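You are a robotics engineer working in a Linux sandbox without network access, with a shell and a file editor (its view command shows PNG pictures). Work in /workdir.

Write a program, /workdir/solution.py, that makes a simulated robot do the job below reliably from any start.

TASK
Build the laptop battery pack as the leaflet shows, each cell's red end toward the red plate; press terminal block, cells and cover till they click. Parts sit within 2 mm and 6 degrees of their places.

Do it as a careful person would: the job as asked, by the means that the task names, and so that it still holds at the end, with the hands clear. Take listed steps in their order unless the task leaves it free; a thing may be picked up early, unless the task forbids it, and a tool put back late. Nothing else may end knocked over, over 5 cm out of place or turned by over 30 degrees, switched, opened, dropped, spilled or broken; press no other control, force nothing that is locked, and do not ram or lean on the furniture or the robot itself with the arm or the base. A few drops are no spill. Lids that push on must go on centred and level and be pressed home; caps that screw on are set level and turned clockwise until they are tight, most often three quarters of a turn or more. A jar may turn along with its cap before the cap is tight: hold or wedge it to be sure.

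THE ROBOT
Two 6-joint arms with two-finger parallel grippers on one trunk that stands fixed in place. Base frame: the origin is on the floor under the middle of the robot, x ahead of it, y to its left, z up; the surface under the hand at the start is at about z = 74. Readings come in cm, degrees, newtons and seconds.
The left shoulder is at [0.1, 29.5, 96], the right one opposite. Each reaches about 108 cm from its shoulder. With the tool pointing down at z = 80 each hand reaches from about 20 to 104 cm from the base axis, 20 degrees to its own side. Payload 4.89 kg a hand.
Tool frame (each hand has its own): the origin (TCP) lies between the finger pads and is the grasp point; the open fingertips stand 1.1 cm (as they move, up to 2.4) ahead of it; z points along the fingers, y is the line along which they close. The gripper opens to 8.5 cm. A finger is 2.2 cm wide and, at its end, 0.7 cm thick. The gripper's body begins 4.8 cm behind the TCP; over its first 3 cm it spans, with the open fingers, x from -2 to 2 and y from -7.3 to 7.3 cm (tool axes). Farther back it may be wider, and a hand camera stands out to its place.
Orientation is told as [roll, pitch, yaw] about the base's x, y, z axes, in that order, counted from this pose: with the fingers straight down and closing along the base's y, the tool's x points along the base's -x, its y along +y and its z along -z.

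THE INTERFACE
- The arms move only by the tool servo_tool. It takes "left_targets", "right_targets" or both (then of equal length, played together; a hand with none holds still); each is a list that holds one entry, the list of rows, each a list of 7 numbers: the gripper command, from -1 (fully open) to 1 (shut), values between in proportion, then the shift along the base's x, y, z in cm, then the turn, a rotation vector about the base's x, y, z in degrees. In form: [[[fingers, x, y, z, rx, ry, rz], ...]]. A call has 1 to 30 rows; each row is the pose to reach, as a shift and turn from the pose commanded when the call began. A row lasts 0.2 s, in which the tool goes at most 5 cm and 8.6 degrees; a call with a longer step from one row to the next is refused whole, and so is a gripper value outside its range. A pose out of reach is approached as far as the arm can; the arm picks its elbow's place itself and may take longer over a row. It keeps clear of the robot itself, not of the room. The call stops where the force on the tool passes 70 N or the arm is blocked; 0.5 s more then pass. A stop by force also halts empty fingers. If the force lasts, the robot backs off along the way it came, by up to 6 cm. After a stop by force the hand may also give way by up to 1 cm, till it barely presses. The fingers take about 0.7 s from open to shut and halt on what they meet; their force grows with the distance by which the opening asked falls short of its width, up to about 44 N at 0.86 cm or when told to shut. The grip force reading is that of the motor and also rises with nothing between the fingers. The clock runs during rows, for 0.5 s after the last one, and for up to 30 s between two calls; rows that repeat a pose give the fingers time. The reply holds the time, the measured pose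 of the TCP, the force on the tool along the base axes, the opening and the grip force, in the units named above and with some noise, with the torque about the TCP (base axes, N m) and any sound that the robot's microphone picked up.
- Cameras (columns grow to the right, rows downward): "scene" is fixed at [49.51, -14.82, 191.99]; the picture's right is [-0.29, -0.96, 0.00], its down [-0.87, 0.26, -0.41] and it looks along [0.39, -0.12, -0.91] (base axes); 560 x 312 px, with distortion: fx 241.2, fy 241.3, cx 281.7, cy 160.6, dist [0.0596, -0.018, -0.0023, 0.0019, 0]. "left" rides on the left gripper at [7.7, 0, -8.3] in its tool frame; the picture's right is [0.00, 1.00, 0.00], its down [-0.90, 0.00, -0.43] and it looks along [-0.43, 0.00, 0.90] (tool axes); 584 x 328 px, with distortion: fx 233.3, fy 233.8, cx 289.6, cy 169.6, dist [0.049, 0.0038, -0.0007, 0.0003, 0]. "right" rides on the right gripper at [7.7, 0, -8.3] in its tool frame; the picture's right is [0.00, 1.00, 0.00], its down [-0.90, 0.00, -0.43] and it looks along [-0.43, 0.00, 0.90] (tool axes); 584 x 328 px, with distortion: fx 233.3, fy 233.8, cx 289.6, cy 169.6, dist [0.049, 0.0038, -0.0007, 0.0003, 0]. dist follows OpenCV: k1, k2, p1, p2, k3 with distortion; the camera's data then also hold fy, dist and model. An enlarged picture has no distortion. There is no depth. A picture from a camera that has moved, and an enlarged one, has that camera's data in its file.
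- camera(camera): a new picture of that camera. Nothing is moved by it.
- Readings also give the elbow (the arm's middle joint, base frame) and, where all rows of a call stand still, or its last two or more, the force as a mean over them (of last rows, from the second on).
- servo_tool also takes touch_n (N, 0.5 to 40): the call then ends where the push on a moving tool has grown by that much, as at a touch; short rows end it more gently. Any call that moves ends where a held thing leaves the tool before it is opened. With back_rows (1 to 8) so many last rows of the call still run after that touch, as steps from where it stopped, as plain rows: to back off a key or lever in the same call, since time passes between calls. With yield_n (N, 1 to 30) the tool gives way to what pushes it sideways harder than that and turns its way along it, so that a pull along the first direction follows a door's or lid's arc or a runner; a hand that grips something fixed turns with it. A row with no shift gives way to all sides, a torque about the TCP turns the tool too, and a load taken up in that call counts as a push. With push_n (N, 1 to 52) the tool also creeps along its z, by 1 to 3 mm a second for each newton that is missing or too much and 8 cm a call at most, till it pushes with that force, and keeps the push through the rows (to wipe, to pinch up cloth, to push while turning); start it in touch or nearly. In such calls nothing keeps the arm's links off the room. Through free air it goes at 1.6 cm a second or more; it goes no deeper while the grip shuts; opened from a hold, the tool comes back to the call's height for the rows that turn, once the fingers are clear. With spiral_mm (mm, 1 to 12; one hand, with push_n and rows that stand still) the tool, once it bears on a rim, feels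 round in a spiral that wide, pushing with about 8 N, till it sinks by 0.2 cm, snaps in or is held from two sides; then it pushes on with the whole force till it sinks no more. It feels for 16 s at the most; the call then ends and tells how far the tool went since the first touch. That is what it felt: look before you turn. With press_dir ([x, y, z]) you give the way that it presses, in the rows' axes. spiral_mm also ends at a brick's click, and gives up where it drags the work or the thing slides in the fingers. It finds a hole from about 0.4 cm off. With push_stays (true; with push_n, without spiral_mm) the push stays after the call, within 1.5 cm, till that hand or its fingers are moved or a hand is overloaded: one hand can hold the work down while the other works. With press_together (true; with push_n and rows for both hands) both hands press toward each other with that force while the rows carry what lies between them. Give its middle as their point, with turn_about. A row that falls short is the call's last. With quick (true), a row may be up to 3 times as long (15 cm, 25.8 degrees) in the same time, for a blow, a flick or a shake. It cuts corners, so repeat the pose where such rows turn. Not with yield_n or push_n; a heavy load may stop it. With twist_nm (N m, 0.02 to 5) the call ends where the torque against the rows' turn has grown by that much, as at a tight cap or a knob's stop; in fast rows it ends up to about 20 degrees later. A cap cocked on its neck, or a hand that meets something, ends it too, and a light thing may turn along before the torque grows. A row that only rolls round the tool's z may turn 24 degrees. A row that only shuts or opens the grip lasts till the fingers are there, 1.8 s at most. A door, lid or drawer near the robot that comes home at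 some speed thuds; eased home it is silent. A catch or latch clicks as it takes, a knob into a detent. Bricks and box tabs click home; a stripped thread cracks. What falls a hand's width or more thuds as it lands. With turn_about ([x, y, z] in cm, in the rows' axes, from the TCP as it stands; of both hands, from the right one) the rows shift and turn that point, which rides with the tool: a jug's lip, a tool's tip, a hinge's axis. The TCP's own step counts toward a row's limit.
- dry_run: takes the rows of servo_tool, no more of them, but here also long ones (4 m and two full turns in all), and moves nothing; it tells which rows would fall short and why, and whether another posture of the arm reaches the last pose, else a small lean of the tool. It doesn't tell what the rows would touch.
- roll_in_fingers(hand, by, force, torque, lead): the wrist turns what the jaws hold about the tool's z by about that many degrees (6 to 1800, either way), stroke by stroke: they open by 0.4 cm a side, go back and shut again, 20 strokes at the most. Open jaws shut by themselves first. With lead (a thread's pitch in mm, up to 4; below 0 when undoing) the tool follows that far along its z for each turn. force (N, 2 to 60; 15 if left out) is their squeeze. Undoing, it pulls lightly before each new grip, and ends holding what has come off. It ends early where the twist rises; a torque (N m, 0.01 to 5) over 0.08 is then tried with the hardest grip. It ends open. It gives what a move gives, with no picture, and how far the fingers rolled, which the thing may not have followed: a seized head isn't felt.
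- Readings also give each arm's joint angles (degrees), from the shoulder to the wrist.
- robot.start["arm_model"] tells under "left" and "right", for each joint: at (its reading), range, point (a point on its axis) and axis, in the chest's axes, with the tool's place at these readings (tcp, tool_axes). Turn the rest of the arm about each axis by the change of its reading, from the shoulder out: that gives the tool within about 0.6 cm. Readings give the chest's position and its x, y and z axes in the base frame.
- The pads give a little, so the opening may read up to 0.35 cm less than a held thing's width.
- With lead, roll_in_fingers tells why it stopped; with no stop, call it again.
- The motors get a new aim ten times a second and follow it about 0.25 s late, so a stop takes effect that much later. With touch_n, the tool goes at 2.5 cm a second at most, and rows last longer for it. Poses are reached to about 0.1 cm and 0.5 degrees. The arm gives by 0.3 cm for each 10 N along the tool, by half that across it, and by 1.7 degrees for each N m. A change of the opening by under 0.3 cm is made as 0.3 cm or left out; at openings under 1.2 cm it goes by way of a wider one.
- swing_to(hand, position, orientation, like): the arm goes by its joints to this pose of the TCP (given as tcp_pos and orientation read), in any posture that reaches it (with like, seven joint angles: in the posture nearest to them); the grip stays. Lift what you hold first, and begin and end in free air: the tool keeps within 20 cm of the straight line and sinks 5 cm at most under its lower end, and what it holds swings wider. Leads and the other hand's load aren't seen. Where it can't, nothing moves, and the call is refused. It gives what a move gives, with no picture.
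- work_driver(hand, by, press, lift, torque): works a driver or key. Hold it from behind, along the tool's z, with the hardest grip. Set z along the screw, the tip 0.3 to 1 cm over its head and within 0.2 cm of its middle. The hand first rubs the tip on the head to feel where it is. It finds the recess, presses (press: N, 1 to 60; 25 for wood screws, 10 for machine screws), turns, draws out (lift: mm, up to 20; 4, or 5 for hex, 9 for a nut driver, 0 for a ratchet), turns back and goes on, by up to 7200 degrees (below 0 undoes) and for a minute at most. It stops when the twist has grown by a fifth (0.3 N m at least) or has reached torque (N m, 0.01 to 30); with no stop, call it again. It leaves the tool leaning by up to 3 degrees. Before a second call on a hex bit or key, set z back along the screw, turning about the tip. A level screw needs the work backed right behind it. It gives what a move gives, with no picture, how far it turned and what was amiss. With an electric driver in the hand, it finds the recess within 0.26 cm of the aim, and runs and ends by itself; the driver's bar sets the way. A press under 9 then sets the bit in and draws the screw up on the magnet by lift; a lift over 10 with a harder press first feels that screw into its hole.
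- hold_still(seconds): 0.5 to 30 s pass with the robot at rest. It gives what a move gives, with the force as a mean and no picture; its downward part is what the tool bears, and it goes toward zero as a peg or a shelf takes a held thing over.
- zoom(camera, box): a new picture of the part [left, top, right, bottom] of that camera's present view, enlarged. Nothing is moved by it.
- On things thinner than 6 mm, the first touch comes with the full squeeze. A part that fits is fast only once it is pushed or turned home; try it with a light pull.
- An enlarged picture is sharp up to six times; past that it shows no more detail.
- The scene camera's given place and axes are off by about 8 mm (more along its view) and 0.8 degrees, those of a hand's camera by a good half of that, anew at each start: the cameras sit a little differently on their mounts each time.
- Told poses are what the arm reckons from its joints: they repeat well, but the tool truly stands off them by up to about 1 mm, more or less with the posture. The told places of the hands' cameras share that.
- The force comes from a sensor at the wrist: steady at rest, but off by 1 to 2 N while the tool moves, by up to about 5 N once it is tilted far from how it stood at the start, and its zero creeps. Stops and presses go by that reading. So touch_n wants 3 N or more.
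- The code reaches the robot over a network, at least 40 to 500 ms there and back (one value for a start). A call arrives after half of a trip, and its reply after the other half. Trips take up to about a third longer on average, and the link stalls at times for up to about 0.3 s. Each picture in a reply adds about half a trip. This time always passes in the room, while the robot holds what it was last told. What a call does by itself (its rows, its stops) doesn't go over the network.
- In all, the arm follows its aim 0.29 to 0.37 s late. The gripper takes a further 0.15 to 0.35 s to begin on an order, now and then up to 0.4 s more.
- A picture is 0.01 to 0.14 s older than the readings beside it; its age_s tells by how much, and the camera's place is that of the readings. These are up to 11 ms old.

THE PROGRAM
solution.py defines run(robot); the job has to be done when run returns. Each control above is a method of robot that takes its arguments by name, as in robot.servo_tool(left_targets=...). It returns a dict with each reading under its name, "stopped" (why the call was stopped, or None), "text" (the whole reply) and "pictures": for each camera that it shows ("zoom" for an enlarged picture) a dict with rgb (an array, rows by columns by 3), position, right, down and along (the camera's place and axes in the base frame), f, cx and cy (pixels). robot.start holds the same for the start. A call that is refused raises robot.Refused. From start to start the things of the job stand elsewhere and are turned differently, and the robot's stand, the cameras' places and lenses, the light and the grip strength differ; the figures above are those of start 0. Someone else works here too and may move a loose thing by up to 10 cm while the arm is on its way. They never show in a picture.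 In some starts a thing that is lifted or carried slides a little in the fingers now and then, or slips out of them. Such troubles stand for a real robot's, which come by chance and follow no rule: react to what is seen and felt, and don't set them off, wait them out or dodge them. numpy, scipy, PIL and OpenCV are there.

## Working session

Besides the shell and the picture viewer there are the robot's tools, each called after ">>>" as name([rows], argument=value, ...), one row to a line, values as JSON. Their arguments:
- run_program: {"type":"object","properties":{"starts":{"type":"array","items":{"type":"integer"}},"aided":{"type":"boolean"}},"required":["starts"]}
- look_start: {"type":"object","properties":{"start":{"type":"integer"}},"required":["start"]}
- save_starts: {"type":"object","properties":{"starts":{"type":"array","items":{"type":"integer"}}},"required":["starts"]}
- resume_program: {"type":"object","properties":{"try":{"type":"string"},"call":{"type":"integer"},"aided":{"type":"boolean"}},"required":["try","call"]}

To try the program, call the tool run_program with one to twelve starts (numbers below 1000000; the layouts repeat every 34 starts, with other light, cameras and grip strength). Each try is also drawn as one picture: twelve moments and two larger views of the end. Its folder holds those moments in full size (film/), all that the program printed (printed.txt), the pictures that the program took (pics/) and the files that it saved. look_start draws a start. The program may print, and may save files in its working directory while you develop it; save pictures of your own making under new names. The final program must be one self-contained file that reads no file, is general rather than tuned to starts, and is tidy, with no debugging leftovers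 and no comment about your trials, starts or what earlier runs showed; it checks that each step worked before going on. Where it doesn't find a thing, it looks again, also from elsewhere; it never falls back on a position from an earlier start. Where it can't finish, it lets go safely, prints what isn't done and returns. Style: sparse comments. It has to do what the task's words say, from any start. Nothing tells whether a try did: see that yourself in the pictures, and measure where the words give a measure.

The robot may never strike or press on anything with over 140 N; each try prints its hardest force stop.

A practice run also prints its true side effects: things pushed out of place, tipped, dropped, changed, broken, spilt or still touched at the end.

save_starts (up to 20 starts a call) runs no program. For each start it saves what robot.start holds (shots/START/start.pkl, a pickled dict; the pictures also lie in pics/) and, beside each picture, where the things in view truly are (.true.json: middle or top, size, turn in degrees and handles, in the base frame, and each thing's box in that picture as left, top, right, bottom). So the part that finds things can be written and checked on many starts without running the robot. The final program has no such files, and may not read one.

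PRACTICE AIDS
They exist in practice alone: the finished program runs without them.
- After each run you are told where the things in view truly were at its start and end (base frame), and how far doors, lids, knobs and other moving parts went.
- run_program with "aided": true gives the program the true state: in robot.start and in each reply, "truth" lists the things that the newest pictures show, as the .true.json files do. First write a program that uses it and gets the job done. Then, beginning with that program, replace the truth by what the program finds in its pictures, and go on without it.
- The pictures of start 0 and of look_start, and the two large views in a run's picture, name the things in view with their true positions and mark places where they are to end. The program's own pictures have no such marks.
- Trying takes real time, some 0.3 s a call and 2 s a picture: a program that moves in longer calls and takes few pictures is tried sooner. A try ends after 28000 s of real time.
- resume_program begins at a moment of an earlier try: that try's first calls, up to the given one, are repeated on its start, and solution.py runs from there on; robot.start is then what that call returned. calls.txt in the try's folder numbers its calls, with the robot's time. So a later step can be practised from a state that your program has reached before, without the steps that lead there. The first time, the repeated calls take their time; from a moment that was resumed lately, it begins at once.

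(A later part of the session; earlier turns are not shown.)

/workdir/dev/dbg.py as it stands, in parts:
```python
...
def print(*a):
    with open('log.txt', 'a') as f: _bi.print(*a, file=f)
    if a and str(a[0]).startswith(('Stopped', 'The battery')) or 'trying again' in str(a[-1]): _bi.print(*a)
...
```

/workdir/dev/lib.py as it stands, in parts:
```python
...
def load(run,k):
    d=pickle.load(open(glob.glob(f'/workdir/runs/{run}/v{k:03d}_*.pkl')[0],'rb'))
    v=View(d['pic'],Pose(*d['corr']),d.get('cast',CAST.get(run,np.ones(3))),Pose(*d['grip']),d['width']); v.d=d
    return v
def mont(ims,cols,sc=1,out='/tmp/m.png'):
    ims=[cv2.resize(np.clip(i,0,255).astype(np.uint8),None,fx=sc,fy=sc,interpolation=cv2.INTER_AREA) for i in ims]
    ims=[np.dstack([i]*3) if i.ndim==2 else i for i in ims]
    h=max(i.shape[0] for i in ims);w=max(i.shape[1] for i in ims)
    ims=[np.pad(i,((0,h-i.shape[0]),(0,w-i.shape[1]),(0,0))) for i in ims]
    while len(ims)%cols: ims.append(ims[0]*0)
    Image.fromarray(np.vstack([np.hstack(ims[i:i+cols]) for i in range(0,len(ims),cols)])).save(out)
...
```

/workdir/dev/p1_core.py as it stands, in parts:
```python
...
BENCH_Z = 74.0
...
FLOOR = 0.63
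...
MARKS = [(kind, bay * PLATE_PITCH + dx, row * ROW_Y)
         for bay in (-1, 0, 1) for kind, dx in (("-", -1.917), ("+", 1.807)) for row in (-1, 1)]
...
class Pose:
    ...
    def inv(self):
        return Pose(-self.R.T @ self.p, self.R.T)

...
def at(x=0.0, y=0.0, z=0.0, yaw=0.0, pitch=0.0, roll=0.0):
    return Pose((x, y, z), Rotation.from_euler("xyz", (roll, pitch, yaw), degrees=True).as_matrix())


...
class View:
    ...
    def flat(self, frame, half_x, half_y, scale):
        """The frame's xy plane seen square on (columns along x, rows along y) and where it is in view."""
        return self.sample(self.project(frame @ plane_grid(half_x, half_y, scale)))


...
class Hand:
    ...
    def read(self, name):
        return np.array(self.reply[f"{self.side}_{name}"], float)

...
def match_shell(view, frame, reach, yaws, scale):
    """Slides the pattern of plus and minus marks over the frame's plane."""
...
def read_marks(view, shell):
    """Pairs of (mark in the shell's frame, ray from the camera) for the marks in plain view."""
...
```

```bash
cd /workdir/dev; cat p3_work.py
```

```text
# ---------------------------------------------------------------- choosing a hold

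BITE = {CELL: 1.16, COVER: 0.95, BLOCK: 0.45}
AXES = np.r_[np.eye(3), -np.eye(3)]


class Hold:
    """A way to take a part: the grip's pose and the jaws' line in the part's own frame."""

    def __init__(self, grip, across, width, opening, fits):
        self.grip, self.across, self.width, self.opening, self.fits = grip, across, width, opening, fits

    def centred(self, held):
        """The part's pose in the grip frame once the jaws have centred and squared it."""
        return Pose(held.p * (1, 0, 1), turned(swing(held.R @ self.across, (0, 1, 0))) @ held.R)


def holds(part, pose):
    """Yields (effort, hold) for the ways to take a part that lies so."""
    for up, across in product(AXES, AXES):
        if (pose.R @ up)[2] < 0.55 or up @ across:
            continue
        face = Pose(up * part.half, np.c_[np.cross(across, up), across, up])
        length, width, _ = 2 * np.abs(face.R.T @ part.half)
        if width > 7:
            continue
        proper = up[2] > 0 and across[0 if part is BLOCK else 1] != 0
        shifts = np.array([0, -0.5, 0.5, -1, 1]) * max(0.5, length * 0.17)
        rolls = (0, -3, 3, -6, 6) if part is COVER else (0,)
        for shift, lean, roll, slack in product(shifts, (0, -10, 10, -25, 25), rolls, (1.4, 0.6)):
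            bite = BITE.get(part, 0.7) - 1.1 * abs(np.sin(np.radians(lean)))
            grip = face @ at(shift, 0, -bite, 0, lean, roll) @ at(z=tip_depth(width))
            fits = proper and abs(lean) <= 10 and (part is not BLOCK or shift == lean == 0)
            effort = (6 * (not fits) + 0.3 * abs(shift) + 0.06 * abs(lean) + 0.4 * abs(roll) + 0.5 * (slack < 1)
                      + 0.05 * (pose @ grip).tilt)
            yield effort, Hold(grip, across, width, max(width + slack, 1.25), fits)


def surface(part):
    """Points all over a part, in its own frame."""
    if part is CELL:
        return np.array([(x, CELL_RADIUS * np.cos(a), CELL_RADIUS * np.sin(a))
                         for x in np.linspace(-1, 1, 18) * part.half[0] for a in np.radians(np.arange(0, 360, 20))])
    points = np.array(list(product(*(np.linspace(-h, h, int(h / 0.2) + 2) for h in part.half))))
    return points[(np.abs(points) > part.half - 1e-6).any(1)]


def shell_surface():
    along, across = np.arange(-11.3, 13.4, 0.35), np.arange(-2.25, 3.3, 0.35)
    return np.array([(x, y, 0) for x in np.arange(-12.5, 14.6, 0.5) for y in np.arange(-3.2, 4.3, 0.5)]
                    + [(x, y, RIB_TOP) for x in along for y in (-2.25, 0, 2.25, 3.2)]
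                    + [(x, y, RIB_TOP) for x in (-11.3, 13.3) for y in across]
                    + [(x, y, 1.5) for x in (-11.0, 13.0) for y in (-1.9, 2.85)])


def finger_corners(opening):
    boxes = [(low + high) / 2 + corners(1, 1, -1, 1) * (high - low) / 2 for low, high in finger_boxes(opening)]
    return np.concatenate([box * (1, side, 1) for box in boxes for side in (-1, 1)])


def room_for(grip, openings, cloud):
    """How near the fingers come to these points; below 0 where they would be in the way."""
    q = grip.inv() @ cloud
    q[:, 1] = np.abs(q[:, 1])
    room = 1.0
    for low, high in (box for opening in openings for box in finger_boxes(opening)):
        room = np.maximum(low - q, q - high).max(1).min(initial=room)
    return room


# ---------------------------------------------------------------- the job

STEPS = [(RED, at(10.5, 0.05, 0.85, 90)), (BLUE, at(-10.5, 0.05, 0.85, 90)),
         (LINK, at(3.5, 0.05, 0.85, 90)), (LINK, at(-3.5, 0.05, 0.85, 90)),
         (BOARD, at(0, 2.65, 0.85)), (BLOCK, at(12.68, 0.475, 0.75, 90)),
         *((CELL, at(bay * PLATE_PITCH, row * ROW_Y, 0.92)) for row in (1, -1) for bay in (-1, 0, 1)),
         (COVER, at(*SHELL_MIDDLE, 1.45))]
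PARTS = (RED, BLUE, LINK, BOARD, BLOCK, CELL, COVER)
CLICKING = (BLOCK, CELL, COVER)
CARRY_HEIGHT = 3.6


class Missed(Exception):
    """A try that did not work out; it can be made again."""


def alike(part, pose):
    """The poses in which a part is as good as in this one."""
    return [pose] if part in CLICKING else [pose, pose @ at(yaw=180)]


def follow_marks(view, shell):
    """The shell's pose, brought up to date by those of its marks that the view shows."""
    rows, misses = [np.diag([0.2, 0.2, 3.0])], [np.zeros(3)]
    for point, ray in read_marks(view, shell):
        eye, way = shell.inv() @ view.camera.p, shell.R.T @ view.camera.R @ (*ray, 1)
        rows.append([[1, 0, -point[1]], [0, 1, point[0]]])
        misses.append((eye - way * eye[2] / way[2] - point)[:2])
    x, y, turn = np.linalg.lstsq(np.concatenate(rows), np.concatenate(misses), rcond=None)[0]
    return shell @ at(x, y, 0, np.degrees(turn))


def in_hand(part, held, view):
    """The held part's pose in the grip frame, after whatever sliding the view shows."""
    grip, views = view.grip, [view.unmasked()]
    firm, share = track(part, grip @ held, views, (0.01, 0.05, 0.01, 0.1, 0.1, 0.3), (0.25, 0.12), grip.R)
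    slid, better = track(part, firm, views, (0.6, 0.002, 0.6, 0.1, 12, 0.05), (0.9, 0.5, 0.25, 0.12), grip.R)
    return grip.inv() @ (slid if better > share + 0.12 and not slid.near(firm, 0.18, 2.5) else firm)


class Builder:
    def __init__(self, robot):
        self.hand, self.helper = Hand(robot, "right"), Hand(robot, "left")
        self.shell, self.overview, self.leads = None, [], None
        self.done, self.bad_grips = [], []

    @property
    def bench_z(self):
        return self.shell.p[2] - FLOOR

    def inward(self, pose):
        """The pose, drawn in to where the hand can turn without its camera meeting anything."""
        x, y, z = self.shell.inv() @ pose.p
        return Pose(self.shell @ (np.clip(x, -22, 28), np.clip(y, -14, 6), z), pose.R)

    def outside(self, point):
        """How far a point lies beyond the open part of the bench."""
        place = (self.shell.inv() @ point)[:2]
        return float(np.linalg.norm(place - np.clip(place, (-27, -22), (38, 12))))

    def go(self, *poses, **options):
        if self.hand.move(*poses, **options):
            raise Missed("the hand met something on its way")

    def travel(self, pose):
        """Empty-handed: up, across and down."""
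        hand = self.hand
        start = hand.commanded
        height = max(self.bench_z + 7, min(start.p[2], pose.p[2]))
        way = [p.raised(max(height - p.p[2], 0)) for p in (start, pose)]
        if abs(hand.numbers(pose)[5] - hand.aim[5]) > 25:
            way[1:1] = [self.inward(p) for p in way]
        self.go(*way, pose)

    def lift(self, height):
        self.hand.move(self.hand.commanded @ at(z=height), step=1.5)

    def survey(self, aside=0.0):
        """Looks the bench over and notes, for each kind of part, where one seems to lie."""
        hand = self.hand
        hand.aim_fingers(1.4)
        self.overview = []
        stations = [(-17, -12), (-17, 9), (21, 9), (21, -12)]
        for x, y in stations[::1 if (self.shell.inv() @ hand.pose.p)[0] < 0 else -1]:
            middle = at(*(self.shell @ (x + aside, y, -FLOOR)))
            self.travel(hand.facing(middle @ (6, 0, 0), 0, 14, 37))
            self.overview.append(hand.look(middle @ corners(14, 24)))
        self.leads = {}
        for part in PARTS:
            found = spot(part, self.overview, self.shell @ at(6, -1.5, -FLOOR), 38, 21.5)
            found = [(score, pose) for score, pose in found
                     if not any(kind is part and np.linalg.norm((self.shell @ seat).p[:2] - pose.p[:2]) < 1.2
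                                for kind, seat in self.done)]
            self.leads[part] = found

    def wanted(self, part):
        return sum(kind is part for kind, _ in STEPS) - sum(kind is part for kind, _ in self.done)

    def obstacles(self, near, views):
        """Points on the shell and on the parts around this place."""
        cloud = [self.shell @ shell_surface()] + [self.shell @ seat @ surface(part) for part, seat in self.done]
        for part in PARTS:
            for score, pose in self.leads[part][:self.wanted(part)]:
                if score > 0.5 and np.linalg.norm(pose.p - near) < part.half[0] + 7:
                    seen, share = track(part, pose, views, (0.5, 0.5, 0.4, 1, 3, 5)) if views else (pose, 0)
                    cloud.append((seen if share > 0.6 else pose) @ surface(part))
        cloud = np.concatenate(cloud)
        return cloud[np.linalg.norm(cloud - near, axis=1) < 11]

    def choose_hold(self, part, pose, views, stay=False):
        """The easiest hold that the arm reaches and that leaves the fingers room."""
        hand, options = self.hand, []
        for effort, hold in holds(part, pose):
            grip = pose @ hold.grip
            rise = max(self.bench_z + 0.06 - (grip @ finger_corners(hold.width))[:, 2].min(), 0)
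            grip = grip.raised(rise)
            hold.grip = pose.inv() @ grip
            if hand.reaches(grip, 0.5) and hand.reaches(grip @ at(z=3.5), 0.3):
                effort += (rise + 0.25 * self.outside(hand.camera_at(grip).p) + 0.006 * abs(grip.yaw)
                           + (stay and not hand.pose.near(grip, 6, 15))
                           + 5 * sum(grip.near(bad, 0.3, 5) for bad in self.bad_grips))
                options.append((effort, hold))
        if not options:
            raise Missed(f"the {part.name} is out of reach")
        cloud, best = self.obstacles(pose.p, views), (np.inf, None)
        for effort, hold in sorted(options, key=lambda option: option[0]):
            if effort > best[0]:
                break
            room = room_for(pose @ hold.grip, (hold.opening, hold.width), cloud)
            effort += 6 * max(0.25 - room, 0) + 10 * (room < 0)
            if effort < best[0]:
                best = (effort, hold)
        return best[1]

    def approach(self, part, pose):
        """Looks at a part from the side, then from just above; gives its pose and a hold on it."""
        hand, views = self.hand, []
        grip = (pose @ self.choose_hold(part, pose, views).grip).levelled()
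        side = 1 if (grip.inv() @ self.shell.p)[1] > 0 else -1
        second = grip @ at(2, -8 * side, 7)
        stations = [grip @ at(2, 9 * side, 7), second if self.outside(second.p) < 4 else grip @ at(2, 16 * side, 6)]
        hand.aim_fingers(1.4)
        for station in stations:
            self.travel(hand.within_reach(station))
            views.append(hand.look(pose @ part.box(2.0)))
            seen, share = recognise(part, views, pose, self.bench_z)
            if share < 0.25 or share > 0.8 and part in CLICKING and seen.tilt < 5:
                break
        sides, pose = list(views), seen
        for _ in range(4):
            if share < 0.5 or agreement(part, pose, views[-1:]) < 0.3:
                break
            hold = self.choose_hold(part, pose, views, stay=views != sides)
            above = pose @ hold.grip @ at(z=3.5)
            hand.aim_fingers(hold.opening)
            if views != sides and hand.pose.near(above, 1.5, 15):
                return pose, hold
            self.travel(above)
            views = sides + [hand.look(pose @ part.box(2.0 if part is CELL else 1.2))]
            pose, share = recognise(part, views, pose, self.bench_z)
        return None

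    def find(self, part):
        for aside in (None, 0.0, -6.0, 6.0):
            if aside is not None:
                self.survey(aside)
            for _ in range(1 if aside is None else 4):
                if self.leads and self.leads[part]:
                    found = self.approach(part, self.leads[part].pop(0)[1])
                    if found:
                        return found
        raise Failed(f"the {part.name} was not found")

    def take(self, part, pose, hold):
        """Grips the part and lifts it; gives its pose in the grip frame."""
        hand, grip = self.hand, pose @ hold.grip
        hand.follow_reading()
        self.go(grip @ at(z=2.0))
        hand.touch(grip, 5.0, 0.4)
        if hand.pose.near(grip, 0.3, 3):
            hand.set_opening(0)
            if 0.5 * hold.width < hand.opening < hold.width + 0.4:
                held = hold.centred(hand.pose.inv() @ pose)
                hand.load_width = hand.opening
                if not hand.touch(hand.commanded @ at(z=1.2), 15.0, 0.4):
                    return held
            hand.set_opening(hold.opening)
        self.bad_grips.append(grip)
        raise Missed(f"the {part.name} was not gripped")

    def carry(self, part, held, goal):
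        """Low and round the shell, so that a part that slips falls a short way and mostly on the bench."""
        hand = self.hand
        height = self.bench_z + CARRY_HEIGHT + part.half[2]
        start, end = (p.raised(max(height - p.p[2], 0)) for p in (hand.commanded @ held, goal))
        x, y, z = self.shell.inv() @ self.inward(start).p
        lane = SHELL_MIDDLE[1] if part is COVER else 6.5 if y > 0.5 else -6.0
        turn = self.shell @ (SHELL_MIDDLE[0] if part is COVER else x, lane, z)
        beside = self.shell @ ((self.shell.inv() @ end.p)[0], lane, z)
        way = [start, Pose(turn, start.R), Pose(turn, end.R), Pose(beside, end.R), end]
        self.go(*(p @ held.inv() for p in way), step=2.5)

    def let_go(self, width):
        self.hand.set_opening(max(1.4, width + 0.45))
        self.lift(4.0)

    def free_spot(self, part, near):
        """A level pose on bare mat, with room for the fingers, not far from this one."""
        rgb, points = mosaic(self.overview, self.shell @ at(3, -3, -FLOOR), 30, 18, 4)
        shade = np.log(cv2.blur(rgb, (3, 3)) + 6)
        shade -= np.median(shade, axis=(0, 1))
        bare = (np.ptp(shade, axis=2) < 0.13) & (np.abs(shade[..., 1]) < 0.4)
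        bare &= np.linalg.norm((points - near.p)[..., :2], axis=2) > 2.0
        half_x, half_y = part.half[0] + 1.8, part.half[1] + 2.6
        crowded = cv2.filter2D(np.float32(~bare), -1, paint(half_x, half_y, 4, [(0, 0, half_x, half_y, 1)]))
        x, y = np.moveaxis(self.shell.inv() @ points, -1, 0)[:2]
        effort = (crowded + 0.1 * np.linalg.norm(points - near.p, axis=2)
                  + np.maximum(np.abs(x - 3) - 24, 0) + np.maximum(np.abs(y + 2) - 11, 0))
        best = points[np.unravel_index(effort.argmin(), effort.shape)]
        return at(*best[:2], self.bench_z + part.half[2], self.shell.yaw)

    def set_aside(self, part, held, hold):
        """Puts the held part down on bare mat, where it can be taken properly."""
        hand = self.hand
        now = hand.commanded @ held
        place = self.free_spot(part, now)
        face = Pose((0, 0, 0), hold.grip.R @ turned(swing(UP, hold.grip.R.T @ AXES[(AXES @ hold.grip.R[:, 2]).argmax()])))
        ways = [at(*place.p, place.yaw + turn) @ face.inv() for turn in (0, 90, 180, 270)]
        ways = [way for way in ways if abs(way.R[:, 0] @ place.R[:, 1]) < 0.5]
        goal = min(ways, key=lambda way: abs((way @ held.inv()).yaw) + 0.1 * np.linalg.norm(now.turn_to(way)))
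        goal = goal.raised(self.bench_z - lowest(part, goal))
        up, over = (p.raised(max(self.bench_z + CARRY_HEIGHT - lowest(part, p), 0)) for p in (now, goal))
        self.go(*(p @ held.inv() for p in (up, self.inward(up), over, goal.raised(1.0))), step=2.5)
        hand.touch(goal.raised(-0.6) @ held.inv())
        self.let_go(hold.width + 0.5)
        self.leads[part].insert(0, (1.0, goal))

    def lower(self, part, grip):
        """Lowers the held part into its seat; whether it went in."""
        hand = self.hand
        depth = 0.0
        if part is CELL:
            depth = max(self.shell.p[2] + 1.85 - (grip @ finger_corners(2 * CELL_RADIUS))[:, 2].min(), 0)
        allowed = depth + {CELL: 0.2, COVER: 0.55}.get(part, 0.3)
        hand.follow_reading()
        self.go(grip.raised(hand.aim[2] - grip.p[2]), grip.raised(2.1 if part is CELL else 1.4), step=1.5)
        free = hand.read("ft_torque")
        for _ in range(4):
            hand.touch(grip.raised(depth if part is CELL else -0.3))
            if hand.pose.p[2] - grip.p[2] < allowed:
                return True
            if part is not CELL:
                hand.play([hand.aim] * 3, push_n=9.0, spiral_mm=3.0)
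                return hand.pose.p[2] - grip.p[2] < allowed
            hand.press(6.0)
            lever = np.cross(UP, hand.read("ft_torque") - free) @ self.shell.R[:, 0]
            grip = Pose(grip.p - 0.08 * np.sign(lever) * self.shell.R[:, 0], grip.R)
            self.go(grip.raised(2.1), step=0.5)
        return False

    def insert(self, part, seat, held, hold):
        hand = self.hand
        seat = min(alike(part, seat), key=lambda s: abs((self.shell @ s @ held.inv()).yaw))
        hover = self.shell @ at(0, -2.2 if part is CELL else 0, 0) @ seat
        self.carry(part, held, hover)
        for _ in range(3):
            view = hand.look(np.r_[hand.pose @ held @ part.box(0.6), self.shell @ seat @ corners(3, 3)])
            held, self.shell = in_hand(part, held, view), follow_marks(view, self.shell)
            if self.lower(part, self.shell @ seat @ held.inv()):
                if part is COVER:
                    hand.press(25.0)
                self.let_go(hold.width)
                return
            self.go(hover.raised(self.bench_z + CARRY_HEIGHT - lowest(part, hover)) @ held.inv(), step=1.0)
        self.set_aside(part, held, hold)
        raise Missed(f"the {part.name} did not go in")

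    def press(self, part, seat, along, force):
        """Presses on a seated part with shut fingers; gives how far it then stands above its seat."""
        hand = self.hand
        top = (self.shell @ seat @ (along, 0, part.half[2])) + (0, 0, tip_depth(0))
        tips = min((at(*top, self.shell.yaw + turn) for turn in (0, 180)), key=lambda p: abs(wrap(p.yaw - hand.pose.yaw)))
        hand.aim_fingers(0)
        self.travel(tips.raised(2.0))
        hand.touch(tips.raised(-0.5), 4.0, 0.4)
        if hand.pose.p[2] - tips.p[2] > 0.3:
            hand.press(10.0)
        if -0.3 < hand.pose.p[2] - tips.p[2] < 0.55:
            hand.press(force)
        height = hand.pose.p[2] - tips.p[2]
        self.lift(3.0)
        return height

    def press_home(self, part, seat, clicks):
        for along, force in ((0, 26.0), (0, 38.0)):
            height = self.press(part, seat, along, force)
            if abs(height) > 0.3:
                raise Missed(f"the {part.name} does not lie in its seat")
            if self.hand.clicks > clicks:
                break
        if part is COVER:
            for along in (-10, 10):
                self.press(part, seat, along, 26.0)

    def sits(self, part, seat):
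        """Whether a picture shows the part in its seat."""
        hand, goal = self.hand, self.shell @ seat
        yaw = min((goal.yaw + turn for turn in ((90, 270) if part is BLOCK else (0, 180))), key=lambda a: abs(wrap(a - hand.pose.yaw)))
        grip = at(*goal.p[:2], self.shell.p[2] + (18 if part is COVER else 9), yaw)
        if part not in CLICKING:
            grip = grip @ at(0, 5 if (grip.inv() @ self.shell.p)[1] > 0 else -5, 0)
        hand.aim_fingers(8.5 if part in CLICKING else 1.4)
        self.travel(grip)
        view = hand.look(np.r_[goal @ part.box(1.0), goal @ corners(4, 4)])
        self.shell = follow_marks(view, self.shell)
        goal = self.shell @ seat
        pose, share = track(part, goal, [view], (0.1, 0.1, 0.03, 1, 0.3, 1), (0.25, 0.12))
        self.checked = (goal.inv() @ pose, share)
        return share > 0.45 and pose.near(goal, 0.3, 8)

    def fit(self, part, seat):
        clicks, self.bad_grips = self.hand.clicks, []
        for _ in range(8):
            try:
                pose, hold = self.find(part)
                held = self.take(part, pose, hold)
                if not hold.fits:
                    self.set_aside(part, held, hold)
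                    continue
                self.insert(part, seat, held, hold)
                if part in CLICKING:
                    self.press_home(part, seat, clicks)
                if self.sits(part, seat):
                    return
                raise Missed(f"the {part.name} is not in its seat")
            except (Dropped, Missed) as trouble:
                print(str(trouble) or f"the {part.name} slipped out of the fingers", "- trying again")
                self.lift(4.0)
                self.leads = None
        raise Failed(f"the {part.name} could not be fitted")

    def build(self):
        hand = self.hand
        self.helper.move(at(40, 38, 112))
        hand.move(at(*hand.aim[:2], 112))
        self.shell = calibrate(hand, find_shell(hand))
        for step in STEPS:
            self.fit(*step)
            self.done.append(step)

    def withdraw(self):
        self.hand.aim_fingers(8.5)
        self.lift(15.0)


def run(robot):
    builder = Builder(robot)
    try:
        builder.build()
        print("The battery pack is built.")
    except Failed as trouble:
        print(f"Stopped: {trouble}. Not fitted:", ", ".join(step[0].name for step in STEPS if step not in builder.done))
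    builder.withdraw()
```

```bash
cd /workdir/dev; cat dbg.py; cat lib.py; ls /workdir/runs
```

```text
# ---- debugging hooks (dev builds only)
import pickle as _pk, sys as _sys, time as _time
np.set_printoptions(precision=2, suppress=True, linewidth=160)
Pose.__repr__ = lambda s: "(%.2f %.2f %.2f | %.1f %.1f %.1f)" % (*s.p, *Rotation.from_matrix(s.R).as_euler('xyz',degrees=True))
import builtins as _bi
def print(*a):
    with open('log.txt', 'a') as f: _bi.print(*a, file=f)
    if a and str(a[0]).startswith(('Stopped', 'The battery')) or 'trying again' in str(a[-1]): _bi.print(*a)
_n = [0]; EXTRA = {}; B = []; TR = [[]]
_NM = {RED: ('red plus plate', 90), BLUE: ('blue minus plate', 90), LINK: ('yellow link plate', 90), BOARD: ('protection board', 0), BLOCK: ('white terminal block', 90), CELL: ('lithium cell', 0), COVER: ('battery pack cover', 0)}
def _truth(part, pose):
    c = [t for t in TR[0] if t['name'] == _NM[part][0]]
    if not c: return ''
    t = min(c, key=lambda t: np.linalg.norm(t['centre'] - pose.p))
    return 'true-est %s yaw %.1f tilt %s' % (pose.R.T @ (t['centre'] - pose.p), (wrap(t['yaw'] + _NM[part][1] - pose.yaw) + 90) % 180 - 90 if part not in CLICKING else wrap(t['yaw'] + _NM[part][1] - pose.yaw), t.get('tilt'))
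def _t(): return '[%.0f v%d]' % (B[0].hand.reply['time'], _n[0])
_zoom = Hand.zoom
def _z(self, box):
    v = _zoom(self, box)
    f = _sys._getframe(1); names = []
    while f and len(names) < 5:
        names.append(f.f_code.co_name); f = f.f_back
    _n[0] += 1
    v.n = _n[0]
    pic = self.reply["pictures"]["zoom"]
    tag = [n for n in names if n not in ("look", "<listcomp>")][0]
    TR[0] = self.reply.get("truth") or []
    if B and B[0].shell is not None: EXTRA['shell'] = (B[0].shell.p, B[0].shell.R); EXTRA['done'] = len(B[0].done)
    _pk.dump(dict(pic=pic, corr=(self.correction.p, self.correction.R), grip=(v.grip.p, v.grip.R), width=self.opening, cast=self.cast,
                  truth=self.reply.get("truth"), names=names, t=self.reply["time"], extra=dict(EXTRA)), open("v%03d_%s.pkl" % (_n[0], tag), "wb"))
    return v
Hand.zoom = _z
_note = Hand.note
def _nt(self, reply):
    _note(self, reply)
    s = reply.get("stopped")
    keys = tuple(f"{side}_{k}" for side in ("left", "right") for k in ("tcp_pos", "orientation", "wrist_force", "ft_torque", "width", "grasp_force", "joint", "elbow")) + ("left joints", "right joints", "left_mean", "right_mean")
    extra = [l for l in reply["text"].split("\n") if l and not l.startswith(keys + ("chest", "time", "truth")) and not (s and s[:30] in l) and "picture" not in l[:60] and "times; it has" not in l]
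    if (s and "as much as was asked" not in s) or extra: print("      !", "[%.0f]" % self.reply["time"], (s or "")[:130], [e[:260] for e in extra])
Hand.note = _nt
def _wrap(cls, name, after, before=None):
    old = getattr(cls, name) if cls else globals()[name]
    def new(*a, **k):
        if before: before(*a, **k)
        r = old(*a, **k)
        if after: after(r, *a, **k)
        return r
    setattr(cls, name, new) if cls else globals().__setitem__(name, new)
_wrap(Builder, '__init__', lambda r, s, robot: B.append(s))
_wrap(None, 'calibrate', lambda r, h, s: print('shell', r, 'corr', h.correction, 'cast', h.cast, [(np.round(r.inv() @ t['centre'], 2), t['yaw']) for t in TR[0] if 'shell' in t['name']]))
_wrap(Builder, 'fit', None, lambda s, part, seat: print(_t(), '=====', len(s.done), part.name))
_wrap(Builder, 'survey', lambda r, s, *a: print(_t(), 'survey', ' '.join('%s:%s' % (p.name[:4], ','.join('%.2f' % l[0] for l in s.leads[p][:s.wanted(p) + 1])) for p in PARTS)))
def _rb(part, views, rough, z): EXTRA['part'] = part.name; EXTRA['rough'] = (rough.p, rough.R)
_wrap(None, 'recognise', lambda r, part, views, rough, z: print(_t(), ' rec%d' % len(views), B[0].shell.inv() @ r[0], '%.2f' % r[1], _truth(part, r[0])), _rb)
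def _tb(s, part, pose, hold): print(_t(), ' hold', hold.grip, 'open %.2f' % hold.opening, hold.fits, 'yaw %.0f' % (pose @ hold.grip).yaw)
def _ta(r, s, part, pose, hold): print(_t(), ' taken', '%.2f' % s.hand.opening); EXTRA['held'] = (r.p, r.R); EXTRA['part'] = part.name
_wrap(Builder, 'take', _ta, _tb)
_wrap(None, 'in_hand', lambda r, part, held, view: print(_t(), ' inhand', held.inv() @ r, _truth(part, view.grip @ r)))
_wrap(None, 'follow_marks', lambda r, view, shell: r.near(shell, .1, .3) or print('      marks %d' % len(read_marks(view, shell)), shell.inv() @ r, [np.round(r.inv() @ t['centre'], 2) for t in TR[0] if 'shell' in t['name']]))
_wrap(Builder, 'lower', lambda r, s, part, grip: print(_t(), ' lower', r, grip.inv() @ s.hand.pose, s.hand.read('wrist_force')))
_wrap(Hand, 'press', lambda r, s, force: print('      press %.0f z %.2f' % (force, s.pose.p[2] - B[0].shell.p[2]), s.read('wrist_force'), s.read('ft_torque')))
_wrap(Builder, 'press', lambda r, s, *a: print(_t(), ' pressed %.2f' % r))
_wrap(Builder, 'sits', lambda r, s, part, seat: print(_t(), ' sits', r, s.checked[0], '%.2f' % s.checked[1], _truth(part, s.shell @ seat)))
_wrap(Builder, 'set_aside', lambda r, s, part, *a: print(_t(), ' aside', s.shell.inv() @ s.leads[part][0][1]))
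import sys,glob,pickle,os
import numpy as np,cv2
from PIL import Image
for f in ('p1_core','p2_see','p3_work'):
    if os.path.exists(f'/workdir/dev/{f}.py'): exec(open(f'/workdir/dev/{f}.py').read())
np.set_printoptions(precision=2, suppress=True, linewidth=160)
Pose.__repr__ = lambda s: "(%.2f %.2f %.2f | %.1f %.1f %.1f)" % (*s.p, *Rotation.from_matrix(s.R).as_euler('xyz',degrees=True))
CAST={k:np.array(v)/(1.01,1,1.02) for k,v in {'008_start12':(1.06,1,.96),'008_start0':(.98,1,1.02),'008_start3':(1.05,1,.92),'008_start16':(1.09,1,.95),'006_start5':(1.04,1,.94)}.items()}
def load(run,k):
    d=pickle.load(open(glob.glob(f'/workdir/runs/{run}/v{k:03d}_*.pkl')[0],'rb'))
    v=View(d['pic'],Pose(*d['corr']),d.get('cast',CAST.get(run,np.ones(3))),Pose(*d['grip']),d['width']); v.d=d
    return v
def mont(ims,cols,sc=1,out='/tmp/m.png'):
    ims=[cv2.resize(np.clip(i,0,255).astype(np.uint8),None,fx=sc,fy=sc,interpolation=cv2.INTER_AREA) for i in ims]
    ims=[np.dstack([i]*3) if i.ndim==2 else i for i in ims]
    h=max(i.shape[0] for i in ims);w=max(i.shape[1] for i in ims)
    ims=[np.pad(i,((0,h-i.shape[0]),(0,w-i.shape[1]),(0,0))) for i in ims]
    while len(ims)%cols: ims.append(ims[0]*0)
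    Image.fromarray(np.vstack([np.hstack(ims[i:i+cols]) for i in range(0,len(ims),cols)])).save(out)
def draw(v,part,pose,reach=0.12,im=None):
    im=np.ascontiguousarray(np.clip(v.rgb,0,255).astype(np.uint8)) if im is None else im
    pts,n,c=find_edges(v,part,pose,reach)
    miss=np.abs(((pose@pts-v.camera.p)*n).sum(1))
    for p,ci,m in zip(v.project(pose@pts),c,miss):
        cv2.circle(im,(int(p[0]*8),int(p[1]*8)),10,(255,0,255) if ci==0 else (0,0,255) if m>.06 else (255,255,255) if ci<1 else (0,255,255),-1,cv2.LINE_AA,3)
    return im
NAMES={'red plus plate':(RED,90),'blue minus plate':(BLUE,90),'yellow link plate':(LINK,90),'protection board':(BOARD,0),'white terminal block':(BLOCK,90),'lithium cell':(CELL,0),'battery pack cover':(COVER,0)}
def truths(T,name):
    return [at(*t['centre'],t['yaw']+NAMES[name][1]) for t in T if t['name']==name]
002_start0
003_start5
004_start5
005_start0
005_start1
005_start12
005_start13
005_start16
005_start17
005_start19
005_start2
005_start3
005_start4
005_start5
005_start7
006_start5
007_start5
008_start0
008_start12
008_start16
008_start3
009_start0
009_start1
009_start12
009_start13
009_start16
009_start2
009_start3
009_start5
010_start12
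010_start5
011_start0
011_start1
011_start13
011_start16
011_start2
011_start3
011_start4
011_start6
011_start7
011_start8
```

```bash
cd /workdir/dev; ls ../runs/011_start8 ../runs/011_start13; cat ../runs/011_start8/log.txt; cat > t_cal.py <<'EOF'
exec(open('/workdir/dev/lib.py').read())
ims=[]
for run in sys.argv[1:]:
    for k in range(1,11):
        try: v=load(run,k)
        except IndexError: break
        ims.append(v.d['pic']['rgb'])
    print(run,[ (t['name'],t['centre'],t['yaw']) for t in load(run,2).d['truth'] if 'shell' in t['name']])
mont(ims,5,0.45)
EOF
python3 t_cal.py 011_start8 011_start13
```

```text
../runs/011_start13:
calls.txt
film
film.png
log.txt
pics
printed.txt
solution.py
v001_find_shell.pkl
v002_find_shell.pkl
v003_calibrate.pkl
v004_calibrate.pkl
v005_calibrate.pkl
v006_calibrate.pkl
v007_calibrate.pkl
v008_calibrate.pkl
v009_calibrate.pkl
v010_calibrate.pkl

../runs/011_start8:
calls.txt
film
film.png
log.txt
pics
printed.txt
solution.py
v001_find_shell.pkl
v002_find_shell.pkl
v003_calibrate.pkl
v004_calibrate.pkl
v005_calibrate.pkl
v006_calibrate.pkl
v007_calibrate.pkl
v008_calibrate.pkl
v009_calibrate.pkl
v010_calibrate.pkl
Stopped: the marks in the shell could not be read. Not fitted: plus plate, minus plate, link plate, link plate, protection board, terminal block, cell, cell, cell, cell, cell, cell, cover
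011_start8 [('battery pack shell', [67.5, -23.0, 75.2], -90.0)]
011_start13 []
```

View /tmp/m.png

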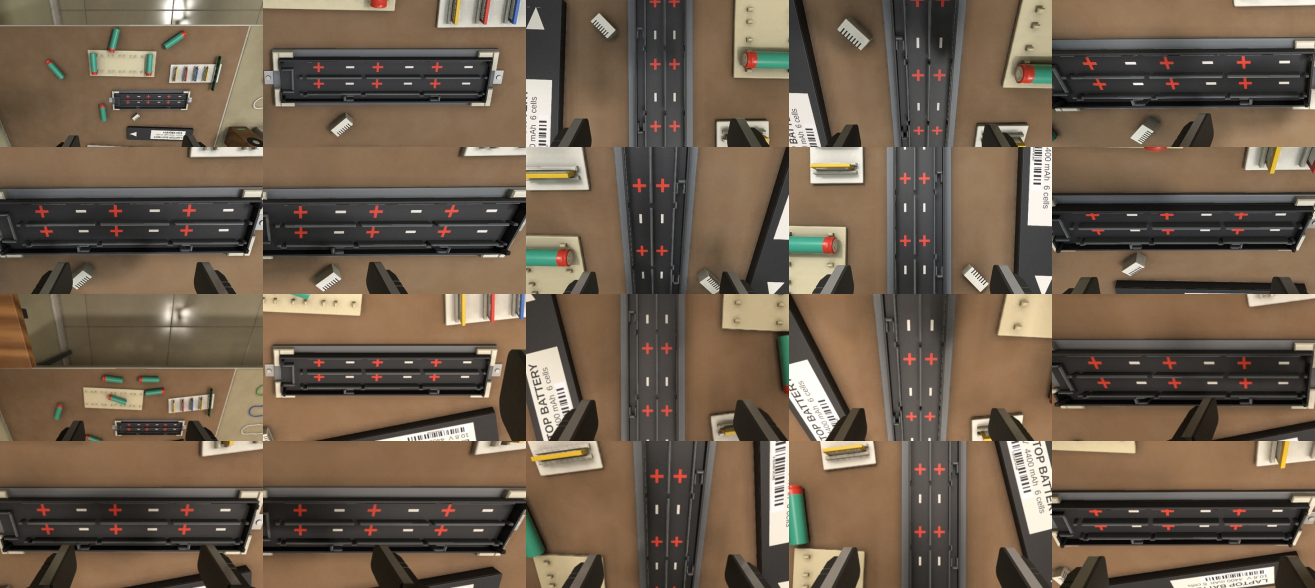

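```bash
cd /workdir/dev; cat > t_cal.py <<'EOF'
exec(open('/workdir/dev/lib.py').read())
for run in sys.argv[1:]:
    v=load(run,1)
    x,y=v.grip.p[:2]
    value, shell = match_shell(v, at(x + 14, y, BENCH_Z + FLOOR), 32, np.arange(-180, 180, 3.0), 4)
    print(run,'%.2f'%value,shell, end=' ')
    v=load(run,2)
    value, shell = match_shell(v, shell, 1.5, np.arange(-4, 4.1, 1.0), 10)
    print('%.2f'%value,shell, [ (t['centre'],t['yaw']) for t in v.d['truth'] if 'shell' in t['name']])
    for k in range(3,11):
        v=load(run,k)
        value, seen = match_shell(v, shell, 1.3, np.arange(-2, 2.1, 0.5), 15)
        print('   %.2f'%value, shell.inv()@seen, len(read_marks(v,seen)))
EOF
python3 t_cal.py 011_start8 011_start13 011_start0
```

```text
011_start8 0.81 (67.63 -22.17 74.63 | 0.0 0.0 -90.0) 0.77 (67.68 -22.13 74.63 | 0.0 0.0 -90.0) [([67.5, -23.0, 75.2], -90.0)]
   0.45 (-0.76 -0.73 0.00 | 0.0 0.0 0.0) 2
   0.40 (-0.80 -0.72 0.00 | 0.0 0.0 0.0) 2
   0.44 (-0.91 -0.15 0.00 | 0.0 0.0 0.0) 2
   0.45 (-0.30 -0.13 0.00 | 0.0 0.0 0.0) 2
   0.43 (0.30 -0.12 0.00 | 0.0 0.0 0.0) 2
   0.45 (0.29 -0.66 0.00 | 0.0 0.0 0.0) 2
   0.44 (0.22 -0.64 0.00 | 0.0 0.0 0.0) 2
   0.64 (-0.18 0.07 0.00 | 0.0 0.0 0.0) 2
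011_start13 0.81 (81.39 -21.85 74.63 | 0.0 0.0 -90.0) 0.74 (81.49 -21.80 74.63 | 0.0 0.0 -90.0) []
   0.52 (0.28 0.08 0.00 | 0.0 0.0 0.0) 4
   0.42 (0.22 0.08 0.00 | 0.0 0.0 0.0) 2
   0.40 (-1.03 0.36 0.00 | 0.0 0.0 0.0) 2
   0.40 (-0.32 0.35 0.00 | 0.0 0.0 0.0) 2
   0.37 (0.39 0.35 0.00 | 0.0 0.0 0.0) 2
   0.43 (-0.07 0.89 0.00 | 0.0 0.0 0.0) 2
   0.48 (-0.05 0.91 0.00 | 0.0 0.0 0.0) 4
   0.53 (-0.25 0.37 0.00 | 0.0 0.0 0.0) 2
011_start0 0.90 (81.49 -21.92 74.63 | 0.0 0.0 -90.0) 0.85 (81.58 -21.87 74.63 | 0.0 0.0 -90.0) []
   0.66 (0.41 0.45 0.00 | 0.0 0.0 0.0) 6
   0.62 (0.32 0.44 0.00 | 0.0 0.0 0.0) 6
   0.66 (0.47 0.36 0.00 | 0.0 0.0 0.0) 5
   0.65 (0.08 0.35 0.00 | 0.0 0.0 0.0) 6
   0.62 (-0.30 0.35 0.00 | 0.0 0.0 0.0) 6
   0.62 (-0.05 0.57 0.00 | 0.0 0.0 0.0) 8
   0.59 (-0.16 0.54 0.00 | 0.0 0.0 0.0) 8
   0.72 (0.10 0.30 0.00 | 0.0 0.0 0.0) 4
```

```bash
cd /workdir/dev; cat > t_cal2.py <<'EOF'
exec(open('/workdir/dev/lib.py').read())
ims=[]
for run in sys.argv[1:]:
    v=load(run,1)
    x,y=v.grip.p[:2]
    value, shell = match_shell(v, at(x + 14, y, BENCH_Z + FLOOR), 32, np.arange(-180, 180, 3.0), 4)
    v=load(run,2)
    value, shell = match_shell(v, shell, 1.5, np.arange(-4, 4.1, 1.0), 10)
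    rgb,seen=v.flat(shell,16,4,40)
    rgb=np.ascontiguousarray(rgb)
    for k,x,y in MARKS: cv2.circle(rgb,(int((x+16)*40),int((y+4)*40)),3,(0,255,0),-1)
    cv2.putText(rgb,run,(5,20),0,0.7,(255,255,0),2)
    ims.append(rgb)
mont(ims,1,0.9)
import json
for s in range(20):
    T=json.load(open(glob.glob(f'/workdir/shots/{s}/pics/*scene.true.json')[0]))
    T=T if isinstance(T,list) else T.get('things',T)
    print(s,[(t['name'][:12],t['size']) for t in T if any(k in t['name'] for k in ('shell','cover'))])
EOF
python3 t_cal2.py 011_start8 011_start13 011_start0 010_start12
```

```text
0 [('battery pack', [24.8, 5.6, 1.2])]
1 [('battery pack', [24.8, 5.6, 1.2])]
2 [('battery pack', [24.8, 5.6, 1.2])]
3 [('battery pack', [24.8, 5.6, 1.2])]
4 [('battery pack', [24.8, 5.6, 1.2])]
5 [('battery pack', [24.8, 5.6, 1.2]), ('battery pack', [24.8, 5.6, 1.7])]
6 [('battery pack', [24.8, 5.6, 1.2]), ('battery pack', [24.8, 5.6, 1.7])]
7 [('battery pack', [24.8, 5.6, 1.2])]
8 [('battery pack', [24.8, 5.6, 1.2]), ('battery pack', [24.8, 5.6, 1.7])]
9 [('battery pack', [24.8, 5.6, 1.2]), ('battery pack', [24.8, 5.6, 1.7])]
10 [('battery pack', [24.8, 5.6, 1.2]), ('battery pack', [24.8, 5.6, 1.7])]
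11 [('battery pack', [24.8, 5.6, 1.2]), ('battery pack', [24.8, 5.6, 1.7])]
12 [('battery pack', [24.8, 5.6, 1.2]), ('battery pack', [24.8, 5.6, 1.7])]
13 [('battery pack', [24.8, 5.6, 1.2])]
14 [('battery pack', [24.8, 5.6, 1.2])]
15 [('battery pack', [24.8, 5.6, 1.2])]
16 [('battery pack', [24.8, 5.6, 1.2]), ('battery pack', [24.8, 5.6, 1.7])]
17 [('battery pack', [24.8, 5.6, 1.2])]
18 [('battery pack', [24.8, 5.6, 1.2])]
19 [('battery pack', [24.8, 5.6, 1.2])]
```

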